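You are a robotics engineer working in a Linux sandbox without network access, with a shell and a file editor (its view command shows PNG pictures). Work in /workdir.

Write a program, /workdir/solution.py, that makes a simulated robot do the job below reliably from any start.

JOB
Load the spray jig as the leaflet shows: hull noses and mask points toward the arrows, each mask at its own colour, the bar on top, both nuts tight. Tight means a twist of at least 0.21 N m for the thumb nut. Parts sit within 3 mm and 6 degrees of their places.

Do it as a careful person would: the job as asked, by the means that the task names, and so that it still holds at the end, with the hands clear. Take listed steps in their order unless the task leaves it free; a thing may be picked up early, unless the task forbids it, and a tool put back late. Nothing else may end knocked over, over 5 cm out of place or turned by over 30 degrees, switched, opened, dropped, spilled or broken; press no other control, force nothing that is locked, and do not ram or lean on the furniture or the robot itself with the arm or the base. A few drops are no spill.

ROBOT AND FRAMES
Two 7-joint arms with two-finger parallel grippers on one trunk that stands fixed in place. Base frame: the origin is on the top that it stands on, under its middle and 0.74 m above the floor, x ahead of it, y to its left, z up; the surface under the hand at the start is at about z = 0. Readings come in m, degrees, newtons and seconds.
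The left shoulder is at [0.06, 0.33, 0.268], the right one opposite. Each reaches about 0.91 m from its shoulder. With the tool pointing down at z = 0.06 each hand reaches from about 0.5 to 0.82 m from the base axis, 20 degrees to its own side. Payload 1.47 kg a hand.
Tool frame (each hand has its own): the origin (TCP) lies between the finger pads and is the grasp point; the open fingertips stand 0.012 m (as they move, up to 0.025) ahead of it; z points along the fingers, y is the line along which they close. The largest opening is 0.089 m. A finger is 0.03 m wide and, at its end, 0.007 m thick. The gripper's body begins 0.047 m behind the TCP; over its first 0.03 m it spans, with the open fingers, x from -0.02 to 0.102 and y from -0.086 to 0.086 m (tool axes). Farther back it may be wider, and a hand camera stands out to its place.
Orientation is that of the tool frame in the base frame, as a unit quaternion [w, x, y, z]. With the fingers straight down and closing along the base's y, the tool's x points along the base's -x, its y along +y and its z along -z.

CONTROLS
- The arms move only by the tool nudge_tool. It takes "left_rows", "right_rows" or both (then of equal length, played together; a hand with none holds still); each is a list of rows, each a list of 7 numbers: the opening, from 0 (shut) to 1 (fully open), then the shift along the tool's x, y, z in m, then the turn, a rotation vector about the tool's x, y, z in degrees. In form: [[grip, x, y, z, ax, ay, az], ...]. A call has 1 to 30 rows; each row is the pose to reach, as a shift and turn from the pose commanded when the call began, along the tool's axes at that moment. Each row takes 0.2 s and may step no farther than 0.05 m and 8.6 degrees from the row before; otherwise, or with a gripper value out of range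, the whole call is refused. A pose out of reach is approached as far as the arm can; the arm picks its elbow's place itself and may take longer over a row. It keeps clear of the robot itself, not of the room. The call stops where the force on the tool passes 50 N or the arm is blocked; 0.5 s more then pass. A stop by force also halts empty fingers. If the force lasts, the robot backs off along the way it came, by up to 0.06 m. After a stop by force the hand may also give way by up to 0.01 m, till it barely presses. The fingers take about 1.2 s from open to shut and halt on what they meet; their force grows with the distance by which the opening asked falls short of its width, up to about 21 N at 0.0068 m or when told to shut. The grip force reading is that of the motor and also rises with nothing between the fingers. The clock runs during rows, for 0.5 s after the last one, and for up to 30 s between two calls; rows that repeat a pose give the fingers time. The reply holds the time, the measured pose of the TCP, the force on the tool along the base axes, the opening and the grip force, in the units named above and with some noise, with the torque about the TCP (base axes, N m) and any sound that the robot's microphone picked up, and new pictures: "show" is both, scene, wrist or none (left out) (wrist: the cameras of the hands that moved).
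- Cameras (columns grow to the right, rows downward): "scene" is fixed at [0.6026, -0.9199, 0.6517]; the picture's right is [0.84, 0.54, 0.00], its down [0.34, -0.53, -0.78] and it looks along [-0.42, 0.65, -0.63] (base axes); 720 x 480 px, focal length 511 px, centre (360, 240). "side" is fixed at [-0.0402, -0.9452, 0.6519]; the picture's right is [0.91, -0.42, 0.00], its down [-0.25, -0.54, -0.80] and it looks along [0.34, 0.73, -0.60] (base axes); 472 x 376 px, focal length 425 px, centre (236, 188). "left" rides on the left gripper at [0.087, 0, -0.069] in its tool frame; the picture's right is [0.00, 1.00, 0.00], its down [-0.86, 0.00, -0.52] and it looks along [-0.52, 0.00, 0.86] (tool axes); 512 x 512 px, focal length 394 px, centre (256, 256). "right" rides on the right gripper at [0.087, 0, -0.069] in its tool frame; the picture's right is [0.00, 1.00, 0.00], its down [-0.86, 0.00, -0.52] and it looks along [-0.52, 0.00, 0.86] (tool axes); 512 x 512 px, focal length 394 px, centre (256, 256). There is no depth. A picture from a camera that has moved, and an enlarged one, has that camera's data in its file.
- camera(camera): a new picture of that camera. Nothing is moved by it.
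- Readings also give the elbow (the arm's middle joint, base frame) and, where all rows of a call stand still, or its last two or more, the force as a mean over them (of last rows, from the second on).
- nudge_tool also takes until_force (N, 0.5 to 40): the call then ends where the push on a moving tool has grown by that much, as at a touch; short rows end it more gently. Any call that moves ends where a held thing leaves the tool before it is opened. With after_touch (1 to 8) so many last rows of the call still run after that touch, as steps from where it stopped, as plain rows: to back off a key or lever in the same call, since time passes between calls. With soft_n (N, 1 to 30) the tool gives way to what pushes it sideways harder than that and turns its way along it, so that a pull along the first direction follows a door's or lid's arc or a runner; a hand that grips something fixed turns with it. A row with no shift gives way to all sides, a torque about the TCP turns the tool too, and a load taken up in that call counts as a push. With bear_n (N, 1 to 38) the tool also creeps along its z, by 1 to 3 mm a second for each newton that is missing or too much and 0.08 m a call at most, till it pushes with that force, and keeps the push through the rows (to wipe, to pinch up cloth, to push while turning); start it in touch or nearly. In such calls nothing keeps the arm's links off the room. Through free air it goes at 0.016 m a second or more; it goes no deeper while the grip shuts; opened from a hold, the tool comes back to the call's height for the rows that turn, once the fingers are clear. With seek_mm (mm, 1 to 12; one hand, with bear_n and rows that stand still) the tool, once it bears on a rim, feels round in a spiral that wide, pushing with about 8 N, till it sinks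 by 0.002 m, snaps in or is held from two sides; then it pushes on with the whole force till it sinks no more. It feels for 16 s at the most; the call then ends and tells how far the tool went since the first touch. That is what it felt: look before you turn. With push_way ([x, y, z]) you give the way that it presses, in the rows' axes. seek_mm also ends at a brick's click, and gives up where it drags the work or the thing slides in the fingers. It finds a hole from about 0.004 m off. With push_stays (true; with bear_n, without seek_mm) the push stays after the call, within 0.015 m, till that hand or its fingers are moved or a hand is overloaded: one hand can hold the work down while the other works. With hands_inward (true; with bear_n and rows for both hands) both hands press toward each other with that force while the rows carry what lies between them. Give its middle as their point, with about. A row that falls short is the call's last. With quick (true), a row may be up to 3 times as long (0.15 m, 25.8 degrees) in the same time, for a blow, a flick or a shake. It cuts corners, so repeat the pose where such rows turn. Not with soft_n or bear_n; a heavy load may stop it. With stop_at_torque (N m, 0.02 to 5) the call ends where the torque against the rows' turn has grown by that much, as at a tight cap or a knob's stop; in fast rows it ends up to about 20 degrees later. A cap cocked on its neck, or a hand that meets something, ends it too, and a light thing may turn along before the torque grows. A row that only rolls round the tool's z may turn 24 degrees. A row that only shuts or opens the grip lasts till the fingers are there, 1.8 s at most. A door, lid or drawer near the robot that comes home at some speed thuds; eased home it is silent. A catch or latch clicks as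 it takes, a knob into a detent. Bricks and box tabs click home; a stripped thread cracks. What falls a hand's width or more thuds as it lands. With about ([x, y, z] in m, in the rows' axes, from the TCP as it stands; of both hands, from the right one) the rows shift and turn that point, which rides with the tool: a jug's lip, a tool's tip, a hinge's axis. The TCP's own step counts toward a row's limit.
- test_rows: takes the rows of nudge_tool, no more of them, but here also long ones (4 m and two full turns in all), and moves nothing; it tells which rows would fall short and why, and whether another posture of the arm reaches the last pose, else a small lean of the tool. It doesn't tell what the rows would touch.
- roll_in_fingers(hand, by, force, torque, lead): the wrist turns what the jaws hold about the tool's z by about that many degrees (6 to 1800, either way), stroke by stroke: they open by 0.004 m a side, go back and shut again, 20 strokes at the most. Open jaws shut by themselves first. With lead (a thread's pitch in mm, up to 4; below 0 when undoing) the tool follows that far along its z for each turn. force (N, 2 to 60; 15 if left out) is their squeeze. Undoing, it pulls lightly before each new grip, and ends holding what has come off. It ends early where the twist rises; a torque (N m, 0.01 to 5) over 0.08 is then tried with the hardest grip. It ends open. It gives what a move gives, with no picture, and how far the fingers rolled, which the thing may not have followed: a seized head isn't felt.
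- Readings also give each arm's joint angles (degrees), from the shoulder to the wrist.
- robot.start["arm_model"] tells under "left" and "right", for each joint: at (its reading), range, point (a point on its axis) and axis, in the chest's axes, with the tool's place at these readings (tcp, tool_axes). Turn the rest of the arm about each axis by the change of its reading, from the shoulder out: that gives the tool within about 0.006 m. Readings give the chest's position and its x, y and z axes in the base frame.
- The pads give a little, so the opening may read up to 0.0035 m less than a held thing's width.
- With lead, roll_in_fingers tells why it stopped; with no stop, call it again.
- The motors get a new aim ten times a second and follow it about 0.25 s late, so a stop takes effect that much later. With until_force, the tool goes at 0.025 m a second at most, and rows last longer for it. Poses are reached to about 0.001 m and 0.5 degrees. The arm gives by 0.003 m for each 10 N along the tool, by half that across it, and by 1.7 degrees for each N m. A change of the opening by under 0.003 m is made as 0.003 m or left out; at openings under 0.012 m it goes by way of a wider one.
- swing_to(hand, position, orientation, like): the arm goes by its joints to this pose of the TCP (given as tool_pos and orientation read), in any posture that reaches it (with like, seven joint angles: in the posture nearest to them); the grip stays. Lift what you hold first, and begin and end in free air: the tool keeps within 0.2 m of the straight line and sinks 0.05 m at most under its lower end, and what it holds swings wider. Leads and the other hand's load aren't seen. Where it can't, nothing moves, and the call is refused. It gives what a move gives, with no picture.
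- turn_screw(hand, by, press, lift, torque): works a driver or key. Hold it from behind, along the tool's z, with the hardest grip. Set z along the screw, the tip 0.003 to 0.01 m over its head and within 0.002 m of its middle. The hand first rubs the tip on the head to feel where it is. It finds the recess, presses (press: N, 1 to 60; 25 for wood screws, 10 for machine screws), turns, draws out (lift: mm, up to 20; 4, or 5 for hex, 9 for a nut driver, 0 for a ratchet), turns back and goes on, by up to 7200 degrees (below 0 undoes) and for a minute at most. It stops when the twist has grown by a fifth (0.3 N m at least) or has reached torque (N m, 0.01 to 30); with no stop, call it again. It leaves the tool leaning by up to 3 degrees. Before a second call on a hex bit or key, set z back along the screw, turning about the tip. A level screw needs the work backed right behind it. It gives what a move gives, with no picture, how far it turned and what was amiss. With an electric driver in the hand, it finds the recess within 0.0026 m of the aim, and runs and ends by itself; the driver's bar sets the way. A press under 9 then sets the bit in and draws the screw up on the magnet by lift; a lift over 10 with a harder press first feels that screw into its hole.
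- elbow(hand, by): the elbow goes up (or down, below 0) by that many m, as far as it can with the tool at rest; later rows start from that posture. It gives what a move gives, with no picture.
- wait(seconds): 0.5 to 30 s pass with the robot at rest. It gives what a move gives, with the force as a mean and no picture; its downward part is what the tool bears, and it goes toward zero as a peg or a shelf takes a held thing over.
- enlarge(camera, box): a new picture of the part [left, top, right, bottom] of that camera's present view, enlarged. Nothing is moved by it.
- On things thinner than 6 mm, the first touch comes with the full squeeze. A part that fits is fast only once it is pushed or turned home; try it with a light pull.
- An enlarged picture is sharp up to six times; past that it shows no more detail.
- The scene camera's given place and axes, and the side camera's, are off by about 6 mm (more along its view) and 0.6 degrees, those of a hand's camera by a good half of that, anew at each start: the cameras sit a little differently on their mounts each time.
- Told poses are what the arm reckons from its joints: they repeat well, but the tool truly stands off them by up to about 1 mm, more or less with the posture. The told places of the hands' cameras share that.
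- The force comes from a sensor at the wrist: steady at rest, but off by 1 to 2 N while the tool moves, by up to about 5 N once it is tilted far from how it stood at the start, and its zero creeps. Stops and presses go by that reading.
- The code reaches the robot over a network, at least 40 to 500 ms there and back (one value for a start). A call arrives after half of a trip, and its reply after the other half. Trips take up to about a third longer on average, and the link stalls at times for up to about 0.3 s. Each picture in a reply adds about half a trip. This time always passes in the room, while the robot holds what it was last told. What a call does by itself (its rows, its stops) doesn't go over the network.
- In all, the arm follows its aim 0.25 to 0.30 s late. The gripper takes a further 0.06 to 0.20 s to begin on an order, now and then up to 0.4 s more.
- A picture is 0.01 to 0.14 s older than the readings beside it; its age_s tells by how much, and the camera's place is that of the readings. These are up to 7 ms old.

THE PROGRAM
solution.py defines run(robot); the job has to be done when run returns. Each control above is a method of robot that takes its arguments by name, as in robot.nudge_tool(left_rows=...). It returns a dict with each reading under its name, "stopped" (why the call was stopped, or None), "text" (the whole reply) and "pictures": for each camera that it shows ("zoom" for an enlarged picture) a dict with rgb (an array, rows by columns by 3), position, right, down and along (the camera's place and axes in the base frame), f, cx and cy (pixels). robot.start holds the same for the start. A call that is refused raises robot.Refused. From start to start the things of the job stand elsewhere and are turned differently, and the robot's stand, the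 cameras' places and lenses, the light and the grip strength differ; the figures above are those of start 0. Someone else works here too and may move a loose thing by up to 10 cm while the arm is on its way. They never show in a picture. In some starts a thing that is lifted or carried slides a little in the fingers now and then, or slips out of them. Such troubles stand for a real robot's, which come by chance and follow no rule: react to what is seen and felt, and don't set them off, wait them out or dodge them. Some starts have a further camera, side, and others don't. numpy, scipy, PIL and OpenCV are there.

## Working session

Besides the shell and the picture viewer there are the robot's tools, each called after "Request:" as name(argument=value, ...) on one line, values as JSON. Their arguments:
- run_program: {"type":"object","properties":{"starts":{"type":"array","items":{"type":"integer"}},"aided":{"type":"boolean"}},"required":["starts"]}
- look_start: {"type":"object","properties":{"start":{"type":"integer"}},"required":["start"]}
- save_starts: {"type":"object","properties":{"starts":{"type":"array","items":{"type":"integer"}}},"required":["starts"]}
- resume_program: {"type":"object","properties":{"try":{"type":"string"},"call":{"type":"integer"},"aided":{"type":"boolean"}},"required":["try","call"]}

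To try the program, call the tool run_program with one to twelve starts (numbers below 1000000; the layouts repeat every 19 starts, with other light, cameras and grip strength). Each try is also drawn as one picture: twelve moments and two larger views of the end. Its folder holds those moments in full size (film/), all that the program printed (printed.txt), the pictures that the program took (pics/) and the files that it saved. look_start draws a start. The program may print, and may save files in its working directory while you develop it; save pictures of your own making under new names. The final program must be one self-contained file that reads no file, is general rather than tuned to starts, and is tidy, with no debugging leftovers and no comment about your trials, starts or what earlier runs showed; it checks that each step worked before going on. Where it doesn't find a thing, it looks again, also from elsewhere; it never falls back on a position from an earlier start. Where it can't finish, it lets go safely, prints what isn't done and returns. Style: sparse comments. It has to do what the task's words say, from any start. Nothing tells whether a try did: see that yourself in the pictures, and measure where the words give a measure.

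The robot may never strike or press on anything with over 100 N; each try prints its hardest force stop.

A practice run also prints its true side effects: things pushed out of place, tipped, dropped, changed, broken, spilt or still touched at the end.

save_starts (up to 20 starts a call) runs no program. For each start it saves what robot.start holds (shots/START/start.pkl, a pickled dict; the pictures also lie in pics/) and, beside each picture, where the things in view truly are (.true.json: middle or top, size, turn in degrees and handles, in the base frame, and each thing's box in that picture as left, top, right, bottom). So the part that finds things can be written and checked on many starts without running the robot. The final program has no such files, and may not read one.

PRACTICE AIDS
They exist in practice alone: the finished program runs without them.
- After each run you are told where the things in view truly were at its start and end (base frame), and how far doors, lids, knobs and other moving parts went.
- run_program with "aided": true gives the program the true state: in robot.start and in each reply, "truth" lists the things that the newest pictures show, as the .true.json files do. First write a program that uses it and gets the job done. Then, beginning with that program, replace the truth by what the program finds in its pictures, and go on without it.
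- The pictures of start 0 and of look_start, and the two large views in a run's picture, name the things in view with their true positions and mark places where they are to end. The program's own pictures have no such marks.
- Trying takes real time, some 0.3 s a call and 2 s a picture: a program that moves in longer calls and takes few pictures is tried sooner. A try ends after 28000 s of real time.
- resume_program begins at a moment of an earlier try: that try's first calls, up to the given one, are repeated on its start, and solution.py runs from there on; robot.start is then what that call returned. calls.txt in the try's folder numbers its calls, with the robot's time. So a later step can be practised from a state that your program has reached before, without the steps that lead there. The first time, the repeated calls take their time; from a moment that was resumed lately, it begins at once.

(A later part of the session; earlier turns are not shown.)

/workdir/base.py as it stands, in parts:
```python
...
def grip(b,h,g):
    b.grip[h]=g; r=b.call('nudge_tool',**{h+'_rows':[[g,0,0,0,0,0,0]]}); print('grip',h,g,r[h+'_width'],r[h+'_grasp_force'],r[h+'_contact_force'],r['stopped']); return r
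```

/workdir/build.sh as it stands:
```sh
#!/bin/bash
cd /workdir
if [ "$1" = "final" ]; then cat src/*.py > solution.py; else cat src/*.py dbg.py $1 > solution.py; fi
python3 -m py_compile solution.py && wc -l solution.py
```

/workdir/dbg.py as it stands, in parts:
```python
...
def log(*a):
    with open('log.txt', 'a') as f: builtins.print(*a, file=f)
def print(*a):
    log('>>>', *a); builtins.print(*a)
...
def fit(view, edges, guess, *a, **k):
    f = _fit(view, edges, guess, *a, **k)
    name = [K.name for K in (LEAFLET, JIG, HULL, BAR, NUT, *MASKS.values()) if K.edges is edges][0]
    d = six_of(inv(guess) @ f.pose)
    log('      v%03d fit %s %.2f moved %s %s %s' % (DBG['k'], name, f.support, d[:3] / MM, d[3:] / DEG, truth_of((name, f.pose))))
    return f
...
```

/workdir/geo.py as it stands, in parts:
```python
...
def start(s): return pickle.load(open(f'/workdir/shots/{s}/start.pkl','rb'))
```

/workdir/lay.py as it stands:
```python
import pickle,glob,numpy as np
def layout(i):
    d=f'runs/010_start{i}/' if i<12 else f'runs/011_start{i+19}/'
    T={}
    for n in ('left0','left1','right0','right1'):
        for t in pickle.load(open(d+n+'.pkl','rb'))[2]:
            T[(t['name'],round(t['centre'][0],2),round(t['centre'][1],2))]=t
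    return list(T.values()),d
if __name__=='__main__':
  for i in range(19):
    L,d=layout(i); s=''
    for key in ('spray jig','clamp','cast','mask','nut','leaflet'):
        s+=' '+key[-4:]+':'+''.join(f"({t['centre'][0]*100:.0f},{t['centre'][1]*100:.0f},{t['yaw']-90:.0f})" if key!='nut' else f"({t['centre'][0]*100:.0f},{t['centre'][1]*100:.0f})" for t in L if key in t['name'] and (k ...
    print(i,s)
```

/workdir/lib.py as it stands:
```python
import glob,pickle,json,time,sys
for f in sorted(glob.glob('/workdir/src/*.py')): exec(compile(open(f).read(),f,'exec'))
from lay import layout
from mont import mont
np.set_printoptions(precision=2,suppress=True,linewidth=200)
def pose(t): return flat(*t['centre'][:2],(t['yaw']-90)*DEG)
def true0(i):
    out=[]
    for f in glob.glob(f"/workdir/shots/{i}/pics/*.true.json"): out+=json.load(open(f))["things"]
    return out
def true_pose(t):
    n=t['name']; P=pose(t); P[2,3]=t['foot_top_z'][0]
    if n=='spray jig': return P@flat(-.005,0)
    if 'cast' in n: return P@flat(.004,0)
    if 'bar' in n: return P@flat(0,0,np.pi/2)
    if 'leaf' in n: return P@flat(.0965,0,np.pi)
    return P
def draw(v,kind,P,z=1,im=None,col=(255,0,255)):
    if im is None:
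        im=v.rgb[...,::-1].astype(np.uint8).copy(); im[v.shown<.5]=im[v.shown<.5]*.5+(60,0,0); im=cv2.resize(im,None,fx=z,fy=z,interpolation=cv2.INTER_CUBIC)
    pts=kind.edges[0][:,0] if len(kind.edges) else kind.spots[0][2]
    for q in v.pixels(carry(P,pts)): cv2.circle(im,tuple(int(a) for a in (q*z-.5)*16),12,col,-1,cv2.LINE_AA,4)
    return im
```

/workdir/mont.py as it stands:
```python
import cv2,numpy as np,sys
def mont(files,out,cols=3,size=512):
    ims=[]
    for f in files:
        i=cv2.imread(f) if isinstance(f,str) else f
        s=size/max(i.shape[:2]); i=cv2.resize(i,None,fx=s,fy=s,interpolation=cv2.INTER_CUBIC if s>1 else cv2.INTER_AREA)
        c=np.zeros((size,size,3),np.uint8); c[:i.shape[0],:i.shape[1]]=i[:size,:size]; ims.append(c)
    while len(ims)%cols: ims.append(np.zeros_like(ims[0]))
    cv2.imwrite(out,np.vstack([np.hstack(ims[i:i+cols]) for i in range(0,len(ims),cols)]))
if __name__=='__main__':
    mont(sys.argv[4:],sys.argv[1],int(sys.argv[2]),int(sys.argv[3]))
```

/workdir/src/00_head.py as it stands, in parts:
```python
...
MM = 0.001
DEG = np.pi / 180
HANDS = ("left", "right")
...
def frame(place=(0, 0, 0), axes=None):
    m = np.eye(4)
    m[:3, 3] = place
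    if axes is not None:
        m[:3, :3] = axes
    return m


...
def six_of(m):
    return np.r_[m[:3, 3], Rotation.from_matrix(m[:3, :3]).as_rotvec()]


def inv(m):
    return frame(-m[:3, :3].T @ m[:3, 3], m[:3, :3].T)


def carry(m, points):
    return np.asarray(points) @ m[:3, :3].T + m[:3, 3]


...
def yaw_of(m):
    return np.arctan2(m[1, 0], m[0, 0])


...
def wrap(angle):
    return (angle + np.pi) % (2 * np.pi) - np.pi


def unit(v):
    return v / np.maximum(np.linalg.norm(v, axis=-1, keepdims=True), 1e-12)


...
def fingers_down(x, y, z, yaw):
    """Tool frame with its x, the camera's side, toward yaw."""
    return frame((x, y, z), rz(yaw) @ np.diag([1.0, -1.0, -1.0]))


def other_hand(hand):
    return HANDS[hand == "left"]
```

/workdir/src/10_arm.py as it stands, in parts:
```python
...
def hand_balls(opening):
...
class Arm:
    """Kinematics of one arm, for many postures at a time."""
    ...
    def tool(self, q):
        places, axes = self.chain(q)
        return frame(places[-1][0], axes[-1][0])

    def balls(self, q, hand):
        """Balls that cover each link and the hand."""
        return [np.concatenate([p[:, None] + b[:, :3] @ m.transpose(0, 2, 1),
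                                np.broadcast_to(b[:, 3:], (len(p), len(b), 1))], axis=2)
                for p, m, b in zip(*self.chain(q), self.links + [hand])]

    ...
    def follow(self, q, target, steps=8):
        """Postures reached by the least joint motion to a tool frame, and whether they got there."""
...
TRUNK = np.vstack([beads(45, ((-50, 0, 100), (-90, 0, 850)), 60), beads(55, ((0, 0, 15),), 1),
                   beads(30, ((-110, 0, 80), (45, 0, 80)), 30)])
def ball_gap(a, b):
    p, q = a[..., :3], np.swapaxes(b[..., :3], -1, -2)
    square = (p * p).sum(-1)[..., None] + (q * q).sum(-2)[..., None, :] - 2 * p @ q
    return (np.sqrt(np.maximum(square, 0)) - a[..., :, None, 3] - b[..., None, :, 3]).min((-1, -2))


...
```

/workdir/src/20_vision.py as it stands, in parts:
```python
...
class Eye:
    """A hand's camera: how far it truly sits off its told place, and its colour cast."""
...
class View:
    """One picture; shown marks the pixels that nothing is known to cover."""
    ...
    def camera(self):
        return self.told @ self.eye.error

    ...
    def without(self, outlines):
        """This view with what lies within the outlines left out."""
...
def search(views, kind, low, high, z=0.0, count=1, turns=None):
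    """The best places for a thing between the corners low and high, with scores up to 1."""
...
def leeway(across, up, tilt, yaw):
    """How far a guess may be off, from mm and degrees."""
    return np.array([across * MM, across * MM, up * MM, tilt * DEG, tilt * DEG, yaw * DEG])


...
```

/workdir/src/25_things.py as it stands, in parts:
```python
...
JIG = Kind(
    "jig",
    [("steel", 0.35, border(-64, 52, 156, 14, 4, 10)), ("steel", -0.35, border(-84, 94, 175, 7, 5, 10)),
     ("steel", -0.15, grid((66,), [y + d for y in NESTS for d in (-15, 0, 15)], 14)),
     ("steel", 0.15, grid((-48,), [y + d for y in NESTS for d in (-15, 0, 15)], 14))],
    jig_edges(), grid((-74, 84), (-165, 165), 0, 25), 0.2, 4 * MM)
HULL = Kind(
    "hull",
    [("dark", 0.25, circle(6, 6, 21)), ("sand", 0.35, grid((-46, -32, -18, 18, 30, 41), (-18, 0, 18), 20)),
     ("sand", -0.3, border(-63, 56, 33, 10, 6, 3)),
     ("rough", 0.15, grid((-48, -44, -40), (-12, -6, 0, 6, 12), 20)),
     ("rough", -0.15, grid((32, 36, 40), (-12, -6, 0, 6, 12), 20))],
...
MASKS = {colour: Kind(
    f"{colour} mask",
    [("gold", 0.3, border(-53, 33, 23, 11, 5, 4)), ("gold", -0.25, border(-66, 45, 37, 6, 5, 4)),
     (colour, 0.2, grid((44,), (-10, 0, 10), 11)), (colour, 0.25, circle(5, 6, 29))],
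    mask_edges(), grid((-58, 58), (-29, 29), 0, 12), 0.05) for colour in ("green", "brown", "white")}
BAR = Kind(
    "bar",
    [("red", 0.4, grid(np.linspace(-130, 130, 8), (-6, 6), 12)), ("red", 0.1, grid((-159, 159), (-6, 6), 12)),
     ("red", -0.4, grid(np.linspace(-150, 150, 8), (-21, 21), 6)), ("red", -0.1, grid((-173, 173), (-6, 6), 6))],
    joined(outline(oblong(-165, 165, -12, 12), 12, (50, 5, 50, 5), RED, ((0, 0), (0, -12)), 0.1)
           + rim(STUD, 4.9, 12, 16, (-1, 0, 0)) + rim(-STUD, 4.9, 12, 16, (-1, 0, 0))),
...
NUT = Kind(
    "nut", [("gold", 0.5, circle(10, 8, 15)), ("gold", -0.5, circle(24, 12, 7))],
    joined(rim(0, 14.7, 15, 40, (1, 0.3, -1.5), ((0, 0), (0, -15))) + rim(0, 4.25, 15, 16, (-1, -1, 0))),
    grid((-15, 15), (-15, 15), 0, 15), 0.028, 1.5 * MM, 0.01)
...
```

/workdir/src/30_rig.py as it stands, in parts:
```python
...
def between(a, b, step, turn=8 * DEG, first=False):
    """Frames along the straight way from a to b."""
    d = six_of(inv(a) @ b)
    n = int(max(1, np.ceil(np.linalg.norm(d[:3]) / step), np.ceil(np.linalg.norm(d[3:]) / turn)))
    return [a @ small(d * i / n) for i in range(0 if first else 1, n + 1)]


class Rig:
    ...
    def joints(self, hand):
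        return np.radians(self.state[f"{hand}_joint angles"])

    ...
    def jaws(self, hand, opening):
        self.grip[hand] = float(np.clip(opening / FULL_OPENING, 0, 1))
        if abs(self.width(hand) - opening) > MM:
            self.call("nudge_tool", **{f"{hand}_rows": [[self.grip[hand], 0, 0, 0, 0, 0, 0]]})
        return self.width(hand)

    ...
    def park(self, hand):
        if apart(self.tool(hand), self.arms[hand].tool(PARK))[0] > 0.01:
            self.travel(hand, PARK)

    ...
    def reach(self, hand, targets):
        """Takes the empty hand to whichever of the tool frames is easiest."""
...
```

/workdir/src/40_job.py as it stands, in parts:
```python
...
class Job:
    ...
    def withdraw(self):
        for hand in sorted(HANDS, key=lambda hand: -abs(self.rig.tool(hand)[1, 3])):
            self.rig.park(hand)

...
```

```bash
cd /workdir && export OMP_NUM_THREADS=1 && cat > vw.py <<'EOF'
from lib import *
def load(run,k):
    d=pickle.load(open(f'runs/{run}/v{k:03d}.pkl','rb')); e=Eye(); e.error,e.cast=d['error'],d['cast']; h=d['hand']
    d['view']=View(e,d['pic'],d['state'][h+'_tool_pos'],d['state'][h+'_width']); d['truth']=d['state'].get('truth',[]); return d
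def held(d):
    p=d['view'].tool[:3,3]
    return min((t for t in d['truth'] if 'jig' not in t['name']),key=lambda t:np.linalg.norm(np.array(t['centre'])-p))
if __name__=='__main__':
    for k in range(int(sys.argv[2]),int(sys.argv[3])+1):
        d=load(sys.argv[1],k); t=held(d); v=d['view']; h=d['hand']
        print(k,t['name'][-8:],'in tool',carry(inv(v.tool),t['centre'])/MM,'foot/top',np.array(t['foot_top_z'])/MM,'yaw',round(wrap(t['yaw']*DEG-yaw_of(v.tool))/DEG,1),'w',d['state'][h+'_width'],{k:x for k,x in t.items() if k not in('name','centre','yaw','foot_top_z','box','size')})
EOF
python3 vw.py 018_start45 17 21 | cut -c1-330; python3 vw.py 018_start45 32 37 | cut -c1-130;  python3 vw.py 018_start41 47 50 | cut -c1-130; grep -v "fit jig" runs/018_start41/log.txt | grep -A12 -B16 -m1 "nut stopped" | cut -c1-150
```

```text
17  casting in tool [ 8.    0.18 20.88] foot/top [105. 127.] yaw -90.3 w 0.0496 {'tilt': 1}
18  casting in tool [ 8.16 -0.12 21.21] foot/top [105. 128.] yaw -90.3 w 0.0496 {'tilt': 0}
19  casting in tool [ 7.86  0.08 23.21] foot/top [31. 57.] yaw -90.3 w 0.0496 {'tilt': 2}
20  casting in tool [ 7.55  0.5  22.79] foot/top [102. 127.] yaw -89.9 w 0.0496 {'tilt': 2}
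21  casting in tool [ 8.05  0.1  23.16] foot/top [32. 57.] yaw -89.8 w 0.0496 {'tilt': 1}
32  casting in tool [ 8.66 -0.33 20.77] foot/top [104. 127.] yaw -90.0 w 0.0496 {'tilt': 0}
33  casting in tool [ 7.85  0.05 21.16] foot/top [104. 127.] yaw -90.1 w 0.0496 {'tilt': 0}
34  casting in tool [ 8.74  0.13 21.07] foot/top [34. 58.] yaw -90.0 w 0.0496 {'tilt': 0}
35  casting in tool [ 8.91  0.64 21.24] foot/top [105. 127.] yaw -90.6 w 0.0496 {'tilt': 0}
36  casting in tool [ 7.66  0.48 20.86] foot/top [34. 58.] yaw -90.0 w 0.0496 {'tilt': 1}
37  casting in tool [  7.23   0.26 110.28] foot/top [14. 36.] yaw -90.5 w 0.0561 {'tilt': 0}
47 ray mask in tool [-0.23  0.33 25.  ] foot/top [104. 135.] yaw -90.4 w 0.018 {'tilt': 1}
48 ray mask in tool [ 0.36  0.02 26.7 ] foot/top [101. 135.] yaw -88.1 w 0.018 {'tilt': 3}
49 ray mask in tool [ 0.06 -0.31 27.45] foot/top [49. 78.] yaw -87.5 w 0.018 {'tilt': 0}
50 ray mask in tool [ -4.28   0.75 111.83] foot/top [28. 57.] yaw -87.5 w 0.03 {'tilt': 0}
#325 t=648 plan nut 
   #325 plan -> right 5.6 grip [ 0.   0.  27.1] yaw 0 goal 2 (1.8s)
#325 t=648 take nut 
      v071 fit nut 0.62 moved [-0.7  0.1 -0. ] [0. 0. 0.] err [-0.  -0.2 -0. ] [ -0.   0. 108.]
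      v072 fit nut 0.68 moved [ 0.   0.1 -0.1] [-0. -0.  0.] err [-0.1 -0.2 -0.1] [  0.  -0. 108.]
   #334 feel -> -0.5 mm (0.0s)
      v073 fit nut 0.67 moved [ 0.1  0.1 -0.2] [ 0.  -0.2  0. ] err [ 0.4 -0.3 -0.1] [  0.1   0.  107. ]
      v073 fit nut 0.66 moved [-1.1  0.1 -1.2] [ 0.2 -0.2 -0. ] err [ 0.7 -1.4 -1.1] [  0.2   0.2 107. ]
#338 t=669 convey right nut 
#339 t=672 insert right nut 
      v074 fit nut 0.67 moved [-0.2 -0.  -0.2] [-0.  -0.2  0. ] err [ 0.1 -0.2 -0.2] [ -0.1  -0.1 107.7]
      v074 fit nut 0.64 moved [-1.1 -0.1 -1. ] [-0.1 -0.2 -0. ] err [ 0.4 -1.  -1. ] [ -0.1  -0.3 107.7]
      v075 fit nut 0.66 moved [-0.1  0.  -0.1] [ 0.  -0.1  0. ] err [ 0.3 -0.2 -0.9] [  0.3   0.3 107.2]
      v075 fit nut 0.65 moved [-1.2  0.  -1. ] [ 0. -0. -0.] err [ 0.6 -1.2 -1.8] [  0.2   0.4 107.2]
   #349 t=684 nudge_tool: stopped in row 8 (right hand): touch
   #349 feel -> 8.0 mm (0.0s)
>>> the nut stopped 4 mm above its place
      v076 fit nut 0.67 moved [-0.1 -0.  -0.1] [ 0.  -0.1  0. ] err [-0.5 -0.3 -1.1] [  0.    0.1 107.5]
      v076 fit nut 0.64 moved [-0.8 -0.  -0.6] [0.  0.2 0. ] err [-0.3 -1.  -1.7] [ -0.2   0.3 107.5]
      v077 fit nut 0.66 moved [-0.1 -0.  -0.1] [ 0. -0. -0.] err [ 0.5 -0.2 -1.1] [  0.1   0.1 107.5]
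      v077 fit nut 0.65 moved [-1.   0.  -0.8] [0.2 0.4 0. ] err [ 0.8 -1.1 -1.8] [ -0.2   0.6 107.5]
   #360 t=696 nudge_tool: stopped in row 8 (right hand): touch
   #360 feel -> 7.6 mm (0.0s)
>>> the nut stopped 4 mm above its place
      v078 fit nut 0.67 moved [-0.1 -0.  -0. ] [-0.   0.1 -0. ] err [-0.1  0.  -1.2] [  0.    0.2 107.6]
      v078 fit nut 0.64 moved [-0.7 -0.1 -0.5] [-0.2  0.5  0. ] err [ 0.2 -0.6 -1.7] [ -0.5   0.4 107.6]
>>> load: the jig isn't where it was
#363 t=699 put_down right nut 
#364 t=700 convey right nut 
```

```bash
cd /workdir && cat > x_probe.py <<'EOF'

def run(robot):
    job = Job(robot); rig = job.rig
    job.withdraw()
    out = []
    for hand in HANDS:
        s = 1 if hand == 'left' else -1
        rig.park(other_hand(hand))
        rig.jaws(hand, 0.06)
        for yaw in (0, 60, 120, 180, 240, 300) if s < 0 else (90, 270):
            rig.reach(hand, [fingers_down(0.25, 0.0, 0.3, yaw * DEG)])
            q0 = rig.joints(hand); T0 = rig.aim[hand]
            for z in (0.035, 0.09, 0.2, 0.35):
                for a, b in (((0.25, 0.0), (0, 0)), ((0.2, -0.17 * s), (0, 0)), ((0.22, -0.17 * s), (0.06, -0.33 * s)), ((0.3, -0.33 * s), (0.06, -0.33 * s)),
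                             ((0.25, -0.165 * s), (-0.02, -0.165 * s)), ((0.28, 0.12 * s), (0.06, 0.33 * s))):
                    fr = [fingers_down(*a, 0.3, yaw * DEG), fingers_down(*a, z, yaw * DEG), fingers_down(*b, z, yaw * DEG)]
                    rows = [[rig.grip[hand], *map(float, d[:3]), *map(float, d[3:] / DEG)] for d in (six_of(inv(T0) @ f) for f in fr)]
                    r = robot.test_rows(**{hand + '_rows': rows})
                    out.append((hand, q0, rig.joints(other_hand(hand)), fr, r['text']))
                    log(hand, yaw, z, a, b, r['text'][:400].replace('\n', ' '))
    pickle.dump((out, {k: v for k, v in robot.start.items() if k != 'pictures'}), open('probe.pkl', 'wb'))
EOF
./build.sh x_probe.py
```

```text
1627 solution.py
```

Request:
run_program(starts=[1], aided=true)

```text
start 1: the program ran to its end; ended at 76 s after 215 calls; force stops 0; side effects: none; picture: runs/019_start1/film.png
truly, at the start (base frame, m): spray jig middle [0.312, 0.08, 0.041], turned -90.0 degrees; plain sand casting middle [0.514, 0.414, 0.011], turned 90.0 degrees; green spray mask middle [0.242, -0.318, 0.015], turned -30.0 degrees; plain sand casting middle [0.241, 0.362, 0.011], turned -49.0 degrees; brown spray mask middle [0.257, -0.179, 0.015], turned 2.0 degrees; plain sand casting middle [0.423, 0.557, 0.011], turned 86.0 degrees; white spray mask middle [0.352, -0.253, 0.015], turned 12.0 degrees; clamp bar middle [0.446, 0.08, 0.006], turned -92.0 degrees; thumb nut middle [0.379, 0.348, 0.008], turned -71.0 degrees; thumb nut middle [0.373, -0.143, 0.008], turned 57.0 degrees; spray jig leaflet middle [0.615, 0.08, 0.133], turned -90.0 degrees; green paint jar middle [0.656, -0.24, 0.036], turned -102.0 degrees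; brown paint jar middle [0.668, -0.315, 0.036], turned -88.0 degrees; white paint jar middle [0.656, -0.39, 0.036], turned -74.0 degrees
truly, at the end (base frame, m): spray jig middle [0.312, 0.08, 0.041], turned -90.0 degrees; plain sand casting middle [0.514, 0.414, 0.011], turned 90.0 degrees; green spray mask middle [0.242, -0.318, 0.015], turned -30.0 degrees; plain sand casting middle [0.241, 0.362, 0.011], turned -49.0 degrees; brown spray mask middle [0.257, -0.179, 0.015], turned 2.0 degrees; plain sand casting middle [0.423, 0.557, 0.011], turned 86.0 degrees; white spray mask middle [0.352, -0.253, 0.015], turned 12.0 degrees; clamp bar middle [0.446, 0.08, 0.006], turned -92.0 degrees; thumb nut middle [0.379, 0.348, 0.008], turned -71.0 degrees; thumb nut middle [0.373, -0.143, 0.008], turned 57.0 degrees; spray jig leaflet middle [0.615, 0.08, 0.133], turned -90.0 degrees
```

```bash
cd /workdir && head -12 runs/019_start1/log.txt | cut -c1-420; cat > x_touch.py <<'EOF'

def run(robot):
    r = robot.start
    print({k: v for k, v in r.items() if 'force' in k or 'moment' in k or 'tool_pos' in k})
    r = robot.wait(seconds=1)
    print({k: v for k, v in r.items() if 'force' in k or 'moment' in k or 'tool_pos' in k})
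    for cam in ('scene', 'left', 'right'):
        p = robot.camera(camera=cam)['pictures'][cam]
        l = np.array([p['right'], p['down'], p['along']]) @ (np.array(r['left_tool_pos']) - p['position'])
        u = l[:2] / l[2] * p['f'] + (p['cx'], p['cy']); w = 0.12 / l[2] * p['f']
        try:
            z = robot.enlarge(camera=cam, box=[int(u[0] - w), int(u[1] - w), int(u[0] + w), int(u[1] + w)])['pictures']['zoom'] if cam != 'left' else p
            cv2.imwrite('z_%s.png' % cam, z['rgb'][..., ::-1])
        except robot.Refused as e: print(e)
EOF
./build.sh x_touch.py; sed -n 153,157p runs/018_start45/calls.txt
```

```text
left 90 0.035 (0.25, 0.0) (0, 0) left hand would fall short: row 3 (row 3: the arm would meet the robot's body; short by 0.111 m and 0.0 degrees; no clear posture reaches the last pose from here)
left 90 0.035 (0.2, -0.17) (0, 0) left hand would fall short: row 3 (row 3: the arm would meet the robot's body; short by 0.09 m and 0.0 degrees; no clear posture reaches the last pose from here)
left 90 0.035 (0.22, -0.17) (0.06, -0.33) left hand would fall short: row 3 (row 3: the arm would meet the other arm; short by 0.13 m and 0.0 degrees; no clear posture reaches the last pose from here)
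left 90 0.035 (0.3, -0.33) (0.06, -0.33) left hand would fall short: row 1, 2, 3 (row 1: the arm is stretched; short by 0.042 m and 0.0 degrees; no clear posture reaches the last pose from here)
left 90 0.035 (0.25, -0.165) (-0.02, -0.165) left hand would fall short: row 3 (row 3: the arm would meet the other arm; short by 0.121 m and 0.0 degrees; another posture of the arm reaches the last pose)
left 90 0.035 (0.28, 0.12) (0.06, 0.33) left hand would fall short: row 3 (row 3: the arm would meet the robot's body; short by 0.196 m and 0.0 degrees; no clear posture reaches the last pose from here)
left 90 0.09 (0.25, 0.0) (0, 0) left hand would fall short: row 3 (row 3: the arm would meet the robot's body; short by 0.085 m and 0.0 degrees; no clear posture reaches the last pose from here)
left 90 0.09 (0.2, -0.17) (0, 0) left hand would fall short: row 3 (row 3: the arm would meet the robot's body; short by 0.07 m and 0.0 degrees; no clear posture reaches the last pose from here)
left 90 0.09 (0.22, -0.17) (0.06, -0.33) left hand would fall short: row 3 (row 3: the arm would meet the other arm; short by 0.129 m and 0.0 degrees; no clear posture reaches the last pose from here)
left 90 0.09 (0.3, -0.33) (0.06, -0.33) left hand would fall short: row 1, 2, 3 (row 1: the arm is stretched; short by 0.042 m and 0.0 degrees; no clear posture reaches the last pose from here)
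left 90 0.09 (0.25, -0.165) (-0.02, -0.165) left hand would fall short: row 3 (row 3: the arm would meet the other arm; short by 0.124 m and 0.0 degrees; another posture of the arm reaches the last pose)
left 90 0.09 (0.28, 0.12) (0.06, 0.33) left hand would fall short: row 3 (row 3: joint 4, 7 at its end (1 is at the shoulder); short by 0.157 m and 0.0 degrees; no clear posture reaches the last pose from here)
1620 solution.py
153 223.6 s nudge_tool
154 224.6 s nudge_tool
155 226.9 s nudge_tool
156 228.0 s nudge_tool
157 229.4 s nudge_tool
```

Request:
resume_program(try="018_start45", call=70, aided=true)

```text
start 45: the program ran to its end; ended at 121 s after 6 calls; force stops 0; side effects: jig hull0 is still touched; picture: runs/020_start45/film.png
truly, at the start (base frame, m): spray jig middle [0.312, 0.18, 0.041], turned -90.0 degrees; plain sand casting middle [0.294, 0.403, 0.011], turned -100.0 degrees; green spray mask middle [0.168, -0.206, 0.015], turned -59.0 degrees; plain sand casting middle [0.234, 0.516, 0.011], turned -153.0 degrees; brown spray mask middle [0.354, -0.053, 0.015], turned -98.0 degrees; plain sand casting middle [0.28, 0.644, 0.011], turned 71.0 degrees; white spray mask middle [0.178, -0.07, 0.015], turned 122.0 degrees; clamp bar middle [0.425, 0.173, 0.006], turned -90.0 degrees; thumb nut middle [0.402, 0.438, 0.008], turned 27.0 degrees; thumb nut middle [0.502, -0.104, 0.008], turned -64.0 degrees; green paint jar middle [0.656, -0.14, 0.036], turned -102.0 degrees; spray jig leaflet middle [0.581, 0.198, 0.133], turned -95.0 degrees; brown paint jar middle [0.668, -0.215, 0.036], turned -88.0 degrees; white paint jar middle [0.656, -0.29, 0.036], turned -74.0 degrees
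truly, at the end (base frame, m): spray jig middle [0.312, 0.18, 0.041], turned -90.0 degrees; plain sand casting middle [0.319, 0.271, 0.031], turned -92.0 degrees; green spray mask middle [0.168, -0.206, 0.015], turned -59.0 degrees; plain sand casting middle [0.234, 0.516, 0.011], turned -153.0 degrees; brown spray mask middle [0.354, -0.053, 0.015], turned -98.0 degrees; plain sand casting middle [0.28, 0.644, 0.011], turned 71.0 degrees; white spray mask middle [0.178, -0.07, 0.015], turned 122.0 degrees; clamp bar middle [0.425, 0.173, 0.006], turned -90.0 degrees; thumb nut middle [0.402, 0.438, 0.008], turned 27.0 degrees; thumb nut middle [0.502, -0.104, 0.008], turned -64.0 degrees; spray jig leaflet middle [0.581, 0.198, 0.133], turned -95.0 degrees
{'left_tool_pos': [0.3107, 0.2709, 0.0533], 'left_contact_force': [0.5, -1.1, -0.3], 'left_moment': [0.05, 0.04, 0.09], 'left_grasp_force': 27.3, 'right_tool_pos': [0.3854, -0.33, 0.6598], 'right_contact_force': [0.3, 0.4, 0.3], 'right_moment': [-0.06, 0.06, -0.04], 'right_grasp_force': 0.0}
{'left_tool_pos': [0.3107, 0.2709, 0.0534], 'left_contact_force': [0.4, -1.0, -0.5], 'left_mean force': [0.42, -0.99, -0.4], 'left_moment': [0.04, 0.04, 0.06], 'left_grasp_force': 27.9, 'right_tool_pos': [0.3854, -0.33, 0.6598], 'right_contact_force': [0.3, 0.3, 0.6], 'right_mean force': [0.3, 0.39, 0.33], 'right_moment': [-0.05, 0.08, -0.03], 'right_grasp_force': 0.1}
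-140 is not a number from 0 to 512
```

```bash
cd /workdir && ls runs/020_start45/*.png && python3 mont.py /tmp/m.png 2 600 runs/020_start45/z_*.png
```

```text
runs/020_start45/film.png
runs/020_start45/z_left.png
runs/020_start45/z_scene.png
```

View /tmp/m.png

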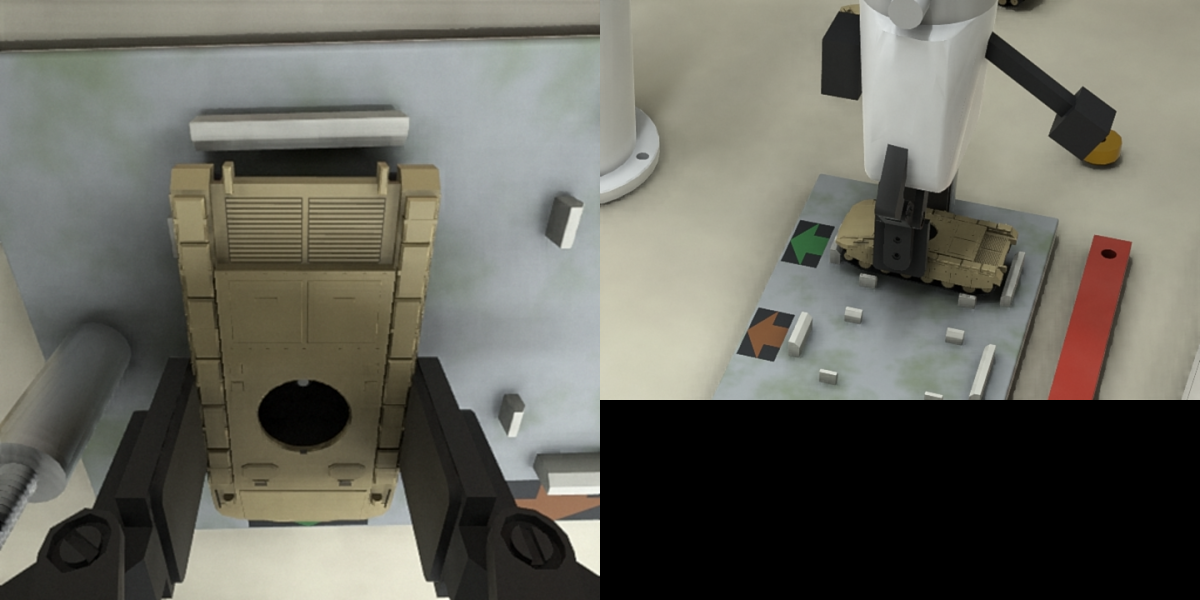

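```bash
cd /workdir && cat > x_touch.py <<'EOF'

def run(robot):
    r = robot.start
    g = 0.0
    def show(r): print({k: v for k, v in r.items() if k.startswith('left') and ('force' in k or 'moment' in k or 'tool_pos' in k)})
    show(r)
    for n in (4, 10):
        r = robot.nudge_tool(left_rows=[[g, 0, 0, 0, 0, 0, 0]] * 8, bear_n=n, push_stays=True); show(r)
EOF
./build.sh x_touch.py
cat > t18.py <<'EOF'
from lib import *
import re
out,start=pickle.load(open('runs/019_start1/probe.pkl','rb'))
arms={h:Arm(start,h) for h in HANDS}; shape=hand_balls(.06)
for hand,q0,qo,fr,text in out:
    m=re.search(r'short: row 3 \(row 3: the arm would meet the (.*?); short by ([\d.]+) m and ([\d.]+)',text)
    if not m: 
        if 'fall short' not in text: print('free',hand,round(yaw_of(fr[0])/DEG),fr[2][:3,3])
        continue
    d=float(m[2]); u=unit(fr[1][:3,3]-fr[2][:3,3]); T=frame(fr[2][:3,3]+d*u,fr[2][:3,:3])
    A=arms[hand]; q=q0
    for a,b in zip([A.tool(q0),fr[0],fr[1]],[fr[0],fr[1],T]):
        for f in between(a,b,.02): q,ok=A.follow(q,f,1)
    B=A.balls(q,shape); O=arms[other_hand(hand)]
    oth=np.concatenate(O.balls(qo,hand_balls(.088)),1)[0]
    g=lambda b,o: round(ball_gap(b,o)[0]/MM)
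    L=np.concatenate(B[2:5],1)
    print(hand[0],round(yaw_of(T)/DEG),(T[:3,3]/MM).round().astype(int),m[1][:5],'| hand: trunk',g(B[5],TRUNK),'col',g(B[5],O.column),'arm',g(B[5],oth),'own',g(B[5],A.column),'| links',g(L,TRUNK),g(L,O.column),g(L,oth),g(L,A.column))
EOF
OMP_NUM_THREADS=1 python3 t18.py > /tmp/p.txt; wc -l /tmp/p.txt; grep "^r\|free r" /tmp/p.txt | sed 's/hand: trunk/T/; s/links/L/; s/  */ /g' | sort -k1,1 -s | awk 'NR<=110'
```

```text
1614 solution.py
152 /tmp/p.txt
free right 0 [0. 0. 0.35]
free right 0 [0. 0. 0.35]
free right 0 [ 0.06 -0.33 0.35]
free right 60 [0. 0. 0.35]
free right 60 [0. 0. 0.35]
free right 60 [ 0.06 -0.33 0.35]
free right 120 [0. 0. 0.35]
free right 120 [0. 0. 0.35]
free right 120 [ 0.06 -0.33 0.35]
free right 180 [ 0.06 -0.33 0.35]
free right -120 [0. 0. 0.35]
free right -120 [0. 0. 0.35]
free right -120 [ 0.06 -0.33 0.35]
free right -60 [0. 0. 0.35]
free right -60 [0. 0. 0.35]
free right -60 [ 0.06 -0.33 0.35]
r 0 [70 0 35] robot | T -20 col 203 arm 167 own 203 | L 27 238 143 165
r 0 [66 56 35] robot | T -18 col 148 arm 120 own 259 | L 39 182 87 213
r 0 [151 239 35] other | T 162 col 35 arm 72 own 450 | L 160 37 -2 226
r 0 [102 165 35] other | T 74 col 47 arm 58 own 370 | L 99 78 -11 231
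r 0 [ 194 -202 35] robot | T 162 col 424 arm 374 own 88 | L 196 456 364 25
r 0 [56 0 90] robot | T -4 col 204 arm 145 own 203 | L 18 237 142 165
r 0 [48 41 90] robot | T -26 col 163 arm 107 own 244 | L 5 197 102 207
r 0 [151 239 90] other | T 171 col 35 arm 33 own 450 | L 155 36 -3 228
r 0 [114 165 90] other | T 95 col 53 arm 19 own 372 | L 105 81 -5 233
r 0 [ 27 0 200] robot | T -9 col 206 arm 112 own 206 | L -5 257 149 213
r 0 [ 26 22 200] robot | T -6 col 185 arm 91 own 228 | L -11 237 127 231
r 0 [163 227 200] other | T 209 col 52 arm 4 own 441 | L 149 91 32 232
r 0 [121 165 200] other | T 145 col 58 arm -2 own 373 | L 107 115 20 236
r 0 [ 148 -246 200] robot | T 219 col 457 arm 363 own 33 | L 220 500 401 72
r 0 [105 285 350] other | T 222 col 56 arm 7 own 516 | L 116 176 32 226
r 0 [ 88 165 350] other | T 128 col 114 arm 7 own 402 | L 88 218 77 237
r 60 [95 0 35] robot | T -16 col 199 arm 172 own 233 | L 36 239 145 168
r 60 [56 48 35] robot | T -2 col 144 arm 132 own 281 | L 28 190 95 208
r 60 [167 223 35] robot | T 176 col 28 arm 71 own 463 | L 165 59 14 227
r 60 [102 165 35] other | T 100 col 56 arm 58 own 398 | L 98 78 -11 231
r 60 [ 194 -202 35] robot | T 152 col 423 arm 366 own 84 | L 196 456 364 25
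r 60 [73 0 90] robot | T -26 col 193 arm 132 own 233 | L 31 237 142 167
r 60 [43 36 90] robot | T -12 col 153 arm 97 own 271 | L 2 201 107 204
r 60 [162 228 90] other | T 195 col 23 arm 27 own 467 | L 157 51 8 229
r 60 [128 165 90] other | T 131 col 73 arm 23 own 400 | L 115 85 4 233
r 60 [ 37 0 200] robot | T 1 col 192 arm 94 own 240 | L 4 256 149 214
r 60 [ 19 16 200] robot | T -9 col 175 arm 76 own 254 | L -14 243 133 228
r 60 [182 208 200] other | T 224 col 52 arm 6 own 454 | L 154 113 52 233
r 60 [163 165 200] other | T 183 col 81 arm 0 own 409 | L 131 131 51 236
r 60 [ 147 -247 200] robot | T 206 col 453 arm 359 own 37 | L 222 501 402 71
r 60 [146 244 350] other | T 229 col 81 arm 21 own 513 | L 138 196 82 231
r 60 [ 92 165 350] other | T 134 col 120 arm 5 own 429 | L 91 218 79 237
r 120 [94 0 35] robot | T -17 col 188 arm 159 own 236 | L 35 239 145 167
r 120 [85 72 35] robot | T 0 col 117 arm 116 own 306 | L 54 167 72 223
r 120 [185 205 35] robot | T 150 col 29 arm 87 own 446 | L 174 85 36 228
r 120 [102 165 35] other | T 91 col 24 arm 68 own 401 | L 98 78 -11 231
r 120 [ 192 -204 35] robot | T 120 col 400 arm 340 own 59 | L 196 457 365 23
r 120 [73 0 90] robot | T -26 col 189 arm 127 own 234 | L 31 237 142 168
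r 120 [68 58 90] robot | T -4 col 133 arm 84 own 291 | L 23 180 85 222
r 120 [181 209 90] other | T 162 col 22 arm 47 own 450 | L 165 78 30 230
r 120 [105 165 90] other | T 106 col 23 arm 27 own 401 | L 97 78 -10 233
r 120 [ 38 0 200] robot | T 2 col 199 arm 105 own 238 | L 5 256 149 214
r 120 [172 146 200] other | T 153 col 68 arm 2 own 387 | L 132 149 67 237
r 120 [189 201 200] other | T 199 col 41 arm 17 own 444 | L 156 121 58 233
r 120 [177 165 200] other | T 167 col 56 arm 5 own 406 | L 138 138 61 236
r 120 [ 165 -230 200] robot | T 176 col 423 arm 327 own 24 | L 216 488 389 90
r 120 [135 255 350] other | T 209 col 85 arm 10 own 516 | L 132 189 68 230
r 120 [116 165 350] other | T 126 col 137 arm 15 own 426 | L 104 222 90 237
r 180 [122 0 35] robot | T -21 col 210 arm 174 own 210 | L 51 243 150 172
r 180 [66 56 35] robot | T -18 col 148 arm 120 own 259 | L 38 182 87 213
r 180 [151 239 35] other | T 162 col 24 arm 72 own 450 | L 156 37 -2 226
r 180 [102 165 35] other | T 74 col 47 arm 58 own 370 | L 98 78 -11 231
r 180 [ 192 -204 35] robot | T 161 col 425 arm 374 own 66 | L 196 457 365 23
r 180 [108 0 90] robot | T 12 col 208 arm 149 own 208 | L 56 241 147 172
r 180 [49 41 90] robot | T -26 col 162 arm 106 own 245 | L 7 196 101 208
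r 180 [152 238 90] other | T 171 col 23 arm 33 own 450 | L 152 37 -2 228
r 180 [104 165 90] other | T 90 col 49 arm 14 own 370 | L 97 78 -11 233
r 180 [ 81 0 200] robot | T -9 col 205 arm 110 own 205 | L 34 256 152 216
r 180 [ 37 32 200] robot | T -30 col 174 arm 79 own 236 | L -6 226 117 235
r 180 [199 191 200] other | T 194 col 86 arm 1 own 415 | L 159 133 70 234
r 180 [129 165 200] other | T 131 col 62 arm 3 own 374 | L 111 118 25 236
r 180 [ 154 -240 200] robot | T 208 col 453 arm 359 own 30 | L 220 496 397 78
r 180 [ 42 0 350] robot | T -29 col 255 arm 124 own 255 | L 16 329 187 232
r 180 [ 34 28 350] robot | T -23 col 232 arm 96 own 279 | L 2 307 161 234
r 180 [157 233 350] other | T 209 col 95 arm 14 own 474 | L 142 202 93 232
r 180 [ 90 165 350] other | T 118 col 114 arm 8 own 402 | L 89 218 78 237
r -120 [95 0 35] robot | T -16 col 237 arm 176 own 188 | L 26 239 145 142
r -120 [82 70 35] robot | T -21 col 166 arm 117 own 258 | L -3 169 74 196
r -120 [175 215 35] other | T 119 col 40 arm 76 own 408 | L -10 71 -7 223
r -120 [109 165 35] robot | T 49 col 73 arm 59 own 353 | L -45 80 -7 227
r -120 [ 210 -187 35] robot | T 147 col 433 arm 369 own 59 | L 153 434 338 30
r -120 [73 0 90] robot | T -26 col 234 arm 154 own 189 | L 3 237 142 151
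r -120 [67 57 90] robot | T 16 col 177 arm 101 own 246 | L -9 180 85 201
r -120 [172 218 90] other | T 137 col 36 arm 35 own 411 | L -13 65 10 225
r -120 [104 165 90] robot | T 75 col 74 arm 13 own 352 | L -32 78 -11 230
r -120 [ 194 -202 90] robot | T 161 col 445 arm 367 own 37 | L 180 456 361 47
r -120 [ 39 0 200] robot | T 2 col 238 arm 138 own 198 | L -16 256 149 204
r -120 [ 24 20 200] robot | T -3 col 219 arm 120 own 222 | L -29 239 129 221
r -120 [183 207 200] other | T 176 col 53 arm 7 own 403 | L 3 114 52 229
r -120 [163 165 200] other | T 138 col 81 arm 0 own 359 | L 22 131 51 233
r -120 [ 178 -217 200] robot | T 202 col 458 arm 364 own 25 | L 191 478 380 104
r -120 [149 241 350] robot | T 178 col 83 arm 23 own 466 | L 2 198 85 229
r -120 [ 90 165 350] other | T 85 col 119 arm 4 own 394 | L 24 218 78 235
r -60 [94 0 35] robot | T -17 col 233 arm 180 own 199 | L 26 239 145 143
r -60 [85 72 35] robot | T 0 col 161 arm 120 own 266 | L -3 167 73 198
r -60 [155 235 35] other | T 169 col 33 arm 64 own 441 | L -16 42 -30 222
r -60 [104 165 35] other | T 90 col 70 arm 68 own 361 | L -46 78 -10 227
r -60 [ 201 -195 35] robot | T 173 col 443 arm 376 own 71 | L 161 442 346 20
r -60 [73 0 90] robot | T -26 col 233 arm 156 own 193 | L 4 237 142 151
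r -60 [68 58 90] robot | T -4 col 175 arm 101 own 249 | L -8 180 85 202
r -60 [164 226 90] other | T 171 col 47 arm 30 own 435 | L -16 54 2 225
r -60 [105 165 90] other | T 106 col 71 arm 27 own 361 | L -30 78 -10 230
r -60 [ 37 0 200] robot | T 1 col 240 arm 142 own 191 | L -17 256 149 205
r -60 [ 49 41 200] robot | T 0 col 199 arm 99 own 233 | L -19 217 108 230
```

Request:
resume_program(try="018_start45", call=155, aided=true)

```text
start 45: the program ran to its end; ended at 231 s after 2 calls; force stops 0; side effects: jig hull0 is still touched; jig base is still touched; picture: runs/021_start45/film.png
truly, at the start (base frame, m): spray jig middle [0.312, 0.18, 0.041], turned -90.0 degrees; plain sand casting middle [0.294, 0.403, 0.011], turned -100.0 degrees; green spray mask middle [0.168, -0.206, 0.015], turned -59.0 degrees; plain sand casting middle [0.234, 0.516, 0.011], turned -153.0 degrees; brown spray mask middle [0.354, -0.053, 0.015], turned -98.0 degrees; plain sand casting middle [0.28, 0.644, 0.011], turned 71.0 degrees; white spray mask middle [0.178, -0.07, 0.015], turned 122.0 degrees; clamp bar middle [0.425, 0.173, 0.006], turned -90.0 degrees; thumb nut middle [0.402, 0.438, 0.008], turned 27.0 degrees; thumb nut middle [0.502, -0.104, 0.008], turned -64.0 degrees; green paint jar middle [0.656, -0.14, 0.036], turned -102.0 degrees; spray jig leaflet middle [0.581, 0.198, 0.133], turned -95.0 degrees; brown paint jar middle [0.668, -0.215, 0.036], turned -88.0 degrees; white paint jar middle [0.656, -0.29, 0.036], turned -74.0 degrees
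truly, at the end (base frame, m): spray jig middle [0.312, 0.18, 0.041], turned -90.0 degrees; plain sand casting middle [0.322, 0.27, 0.026], turned -89.0 degrees; green spray mask middle [0.168, -0.206, 0.015], turned -59.0 degrees; plain sand casting middle [0.234, 0.516, 0.011], turned -153.0 degrees; brown spray mask middle [0.354, -0.053, 0.015], turned -98.0 degrees; plain sand casting middle [0.28, 0.644, 0.011], turned 71.0 degrees; white spray mask middle [0.178, -0.07, 0.015], turned 122.0 degrees; clamp bar middle [0.425, 0.173, 0.006], turned -90.0 degrees; thumb nut middle [0.402, 0.438, 0.008], turned 27.0 degrees; thumb nut middle [0.502, -0.104, 0.008], turned -64.0 degrees; spray jig leaflet middle [0.581, 0.198, 0.133], turned -95.0 degrees
{'left_tool_pos': [0.3129, 0.2699, 0.0518], 'left_contact_force': [0.3, -0.6, -0.9], 'left_moment': [0.08, 0.05, 0.0], 'left_grasp_force': 27.2}
{'left_tool_pos': [0.3126, 0.27, 0.0483], 'left_contact_force': [-0.5, -1.5, 2.4], 'left_mean force': [-0.55, -1.15, 2.33], 'left_moment': [0.35, 0.0, 0.05], 'left_grasp_force': 27.7}
{'left_tool_pos': [0.3132, 0.2695, 0.0469], 'left_contact_force': [-2.1, -2.2, 7.7], 'left_mean force': [-2.82, -1.97, 8.24], 'left_moment': [0.78, -0.04, 0.06], 'left_grasp_force': 27.3}
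```

```bash
cd /workdir && export OMP_NUM_THREADS=1 && grep "^l" /tmp/p.txt | sed 's/hand: trunk/T/; s/links/L/' | awk '{print}' | grep -v " T -" | head -30; for s in 46 40 41 43; do grep -B2 "jig isn't" runs/018_start$s/log.txt | grep "fit jig" | cut -c1-110 | sed "s/^ */$s /" | head -8; done
```

```text
l 90 [ 152 -238   35] other | T 140 col 36 arm 62 own 423 | L 185 38 0 223
l 90 [ 101 -165   35] other | T 52 col 69 arm 62 own 343 | L 115 78 -11 227
l 90 [202 195  35] robot | T 175 col 443 arm 376 own 82 | L 176 447 351 23
l 90 [ 53 -45  90] robot | T 0 col 183 arm 112 own 222 | L 30 192 97 216
l 90 [ 151 -239   90] other | T 155 col 35 arm 18 own 423 | L 184 36 -1 225
l 90 [ 104 -165   90] other | T 80 col 71 arm 20 own 343 | L 114 78 -10 230
l 90 [ 181 -209  200] other | T 206 col 75 arm 3 own 403 | L 189 111 51 231
l 90 [ 118 -165  200] other | T 130 col 86 arm 0 own 347 | L 119 114 19 234
l 90 [154 240 200] robot | T 228 col 479 arm 384 own 34 | L 203 496 397 78
l 90 [ 149 -241  350] other | T 203 col 87 arm 18 own 461 | L 163 197 86 229
l -90 [ 70 -60  35] robot | T 1 col 117 arm 116 own 288 | L 43 178 83 218
l -90 [ 151 -239   35] other | T 186 col 23 arm 61 own 475 | L 184 37 0 223
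l -90 [ 104 -165   35] other | T 102 col 23 arm 63 own 395 | L 115 78 -9 227
l -90 [ 53 -45  90] robot | T 0 col 131 arm 80 own 274 | L 31 192 97 216
l -90 [ 164 -226   90] other | T 196 col 36 arm 28 own 465 | L 186 54 12 226
l -90 [ 105 -165   90] other | T 120 col 23 arm 20 own 396 | L 113 78 -10 230
l -90 [ 181 -209  200] other | T 212 col 64 arm 3 own 455 | L 188 111 51 231
l -90 [ 135 -165  200] other | T 155 col 48 arm 8 own 403 | L 130 120 31 234
l -90 [147 247 200] robot | T 198 col 432 arm 338 own 29 | L 206 501 402 71
l -90 [ 151 -239  350] other | T 228 col 89 arm 20 own 513 | L 164 199 88 230
l -90 [  78 -165  350] other | T 128 col 132 arm 13 own 438 | L 88 217 74 236
46 v063 fit jig 0.41 moved [-0.3  0.2 -0. ] [ 0.   0.  -0.1] err [ 0.4 -0.3  0.2] [0. 0. 0.]
46 v063 fit jig 0.39 moved [-0.5  0.4  0.1] [ 0.  -0.  -0.2] err [ 0.3 -0.1  0.3] [ 0.  -0.  -0.1]
46 v064 fit jig 0.43 moved [-0.2  0.2 -0. ] [ 0.  0. -0.] err [ 0.6 -0.3  0.2] [0. 0. 0.]
46 v064 fit jig 0.43 moved [-0.3  0.3  0. ] [ 0.  -0.  -0.1] err [ 0.4 -0.2  0.2] [ 0. -0. -0.]
46 v065 fit jig 0.40 moved [-0.3  0.2 -0. ] [ 0.   0.  -0.1] err [ 0.5 -0.3  0.2] [0. 0. 0.]
46 v065 fit jig 0.39 moved [-0.4  0.4  0. ] [ 0.  -0.  -0.2] err [ 0.4 -0.1  0.2] [ 0.  -0.  -0.1]
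46 v066 fit jig 0.42 moved [-0.2  0.3 -0.1] [ 0.   0.  -0.1] err [ 0.6 -0.3  0.1] [ 0.  0. -0.]
46 v066 fit jig 0.40 moved [-0.4  0.5 -0. ] [-0.  -0.  -0.2] err [ 0.4 -0.1  0.2] [-0.  -0.  -0.1]
40 v083 fit jig 0.42 moved [-1.4  1.2  0.1] [-0.  -0.  -0.3] err [-1.6 -0.4  0.8] [-0.  -0.  -0.2]
40 v083 fit jig 0.45 moved [-1.3  1.4  0. ] [ 0.  -0.  -0.4] err [-1.6 -0.2  0.8] [ 0.  -0.  -0.2]
40 v087 fit jig 0.30 moved [-0.7  0.9 -0.1] [0.  0.  0.1] err [-0.9 -0.7  0.7] [0.  0.  0.2]
40 v087 fit jig 0.41 moved [-1.1  1.4  0.1] [ 0.  -0.  -0.3] err [-1.3 -0.3  0.9] [ 0.  -0.  -0.2]
40 v091 fit jig 0.38 moved [-0.8  1.1 -0. ] [-0.  -0.  -0.2] err [-1.  -0.5  0.7] [-0.  -0.  -0.1]
40 v091 fit jig 0.42 moved [-1.4  1.2  0.1] [ 0.  -0.  -0.3] err [-1.6 -0.4  0.8] [ 0.  -0.  -0.2]
40 v113 fit jig 0.45 moved [ 0.1 -0.  -0.1] [ 0.  0. -0.] err [-1.3 -0.3  0.4] [ 0.   0.  -0.1]
40 v113 fit jig 0.45 moved [ 0.2  0.  -0.1] [ 0.  0. -0.] err [-1.2 -0.2  0.4] [ 0.   0.  -0.1]
41 v078 fit jig 0.38 moved [-0.3  0.1  0. ] [-0. -0.  0.] err [ 0.  -0.1  0.7] [-0.  -0.  -0.7]
41 v078 fit jig 0.38 moved [-0.2  0.3 -0. ] [-0.  -0.  -0.1] err [0.1 0.1 0.7] [-0.  -0.  -0.7]
43 v068 fit jig 0.40 moved [-0.1 -0.1  0. ] [-0.   0.   0.2] err [ 0.3  0.1 -0. ] [-0.  0.  0.]
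43 v068 fit jig 0.40 moved [-0.1 -0.9  0.1] [ 0. -0.  1.] err [ 0.4 -0.8  0.1] [ 0.  -0.   0.8]
43 v072 fit jig 0.26 moved [-0.2  0.1 -0.1] [-0.   0.   0.1] err [ 0.2  0.3 -0.1] [-0.   0.  -0.1]
43 v072 fit jig 0.38 moved [-0.  -1.   0.1] [ 0.  -0.   1.1] err [ 0.4 -0.8  0. ] [ 0.  -0.   0.8]
```

```bash
cd /workdir && export OMP_NUM_THREADS=1 && cat > t19.py <<'EOF'
from vw import *
KIND={K.name:K for K in (HULL,BAR,NUT,*MASKS.values())}
ims=[]
for run,k in (('018_start46',63),('018_start40',83),('018_start40',87),('018_start41',78),('018_start43',72),('018_start40',113)):
    d=load(run,k); v=d['view'].without([carry(p,KIND[n].corners) for n,p,g,s in d['parts'] if p is not None])
    f=fit(v,JIG.edges,d['jig'],leeway(1,.5,.1,.5),.002)
    im=draw(v,JIG,f.pose,1)
    cv2.imwrite(f'/tmp/j{len(ims)}.png',im); ims.append(im)
EOF
python3 t19.py && python3 mont.py /tmp/m.png 3 512 /tmp/j[0-5].png
```

```text
(no output)
```

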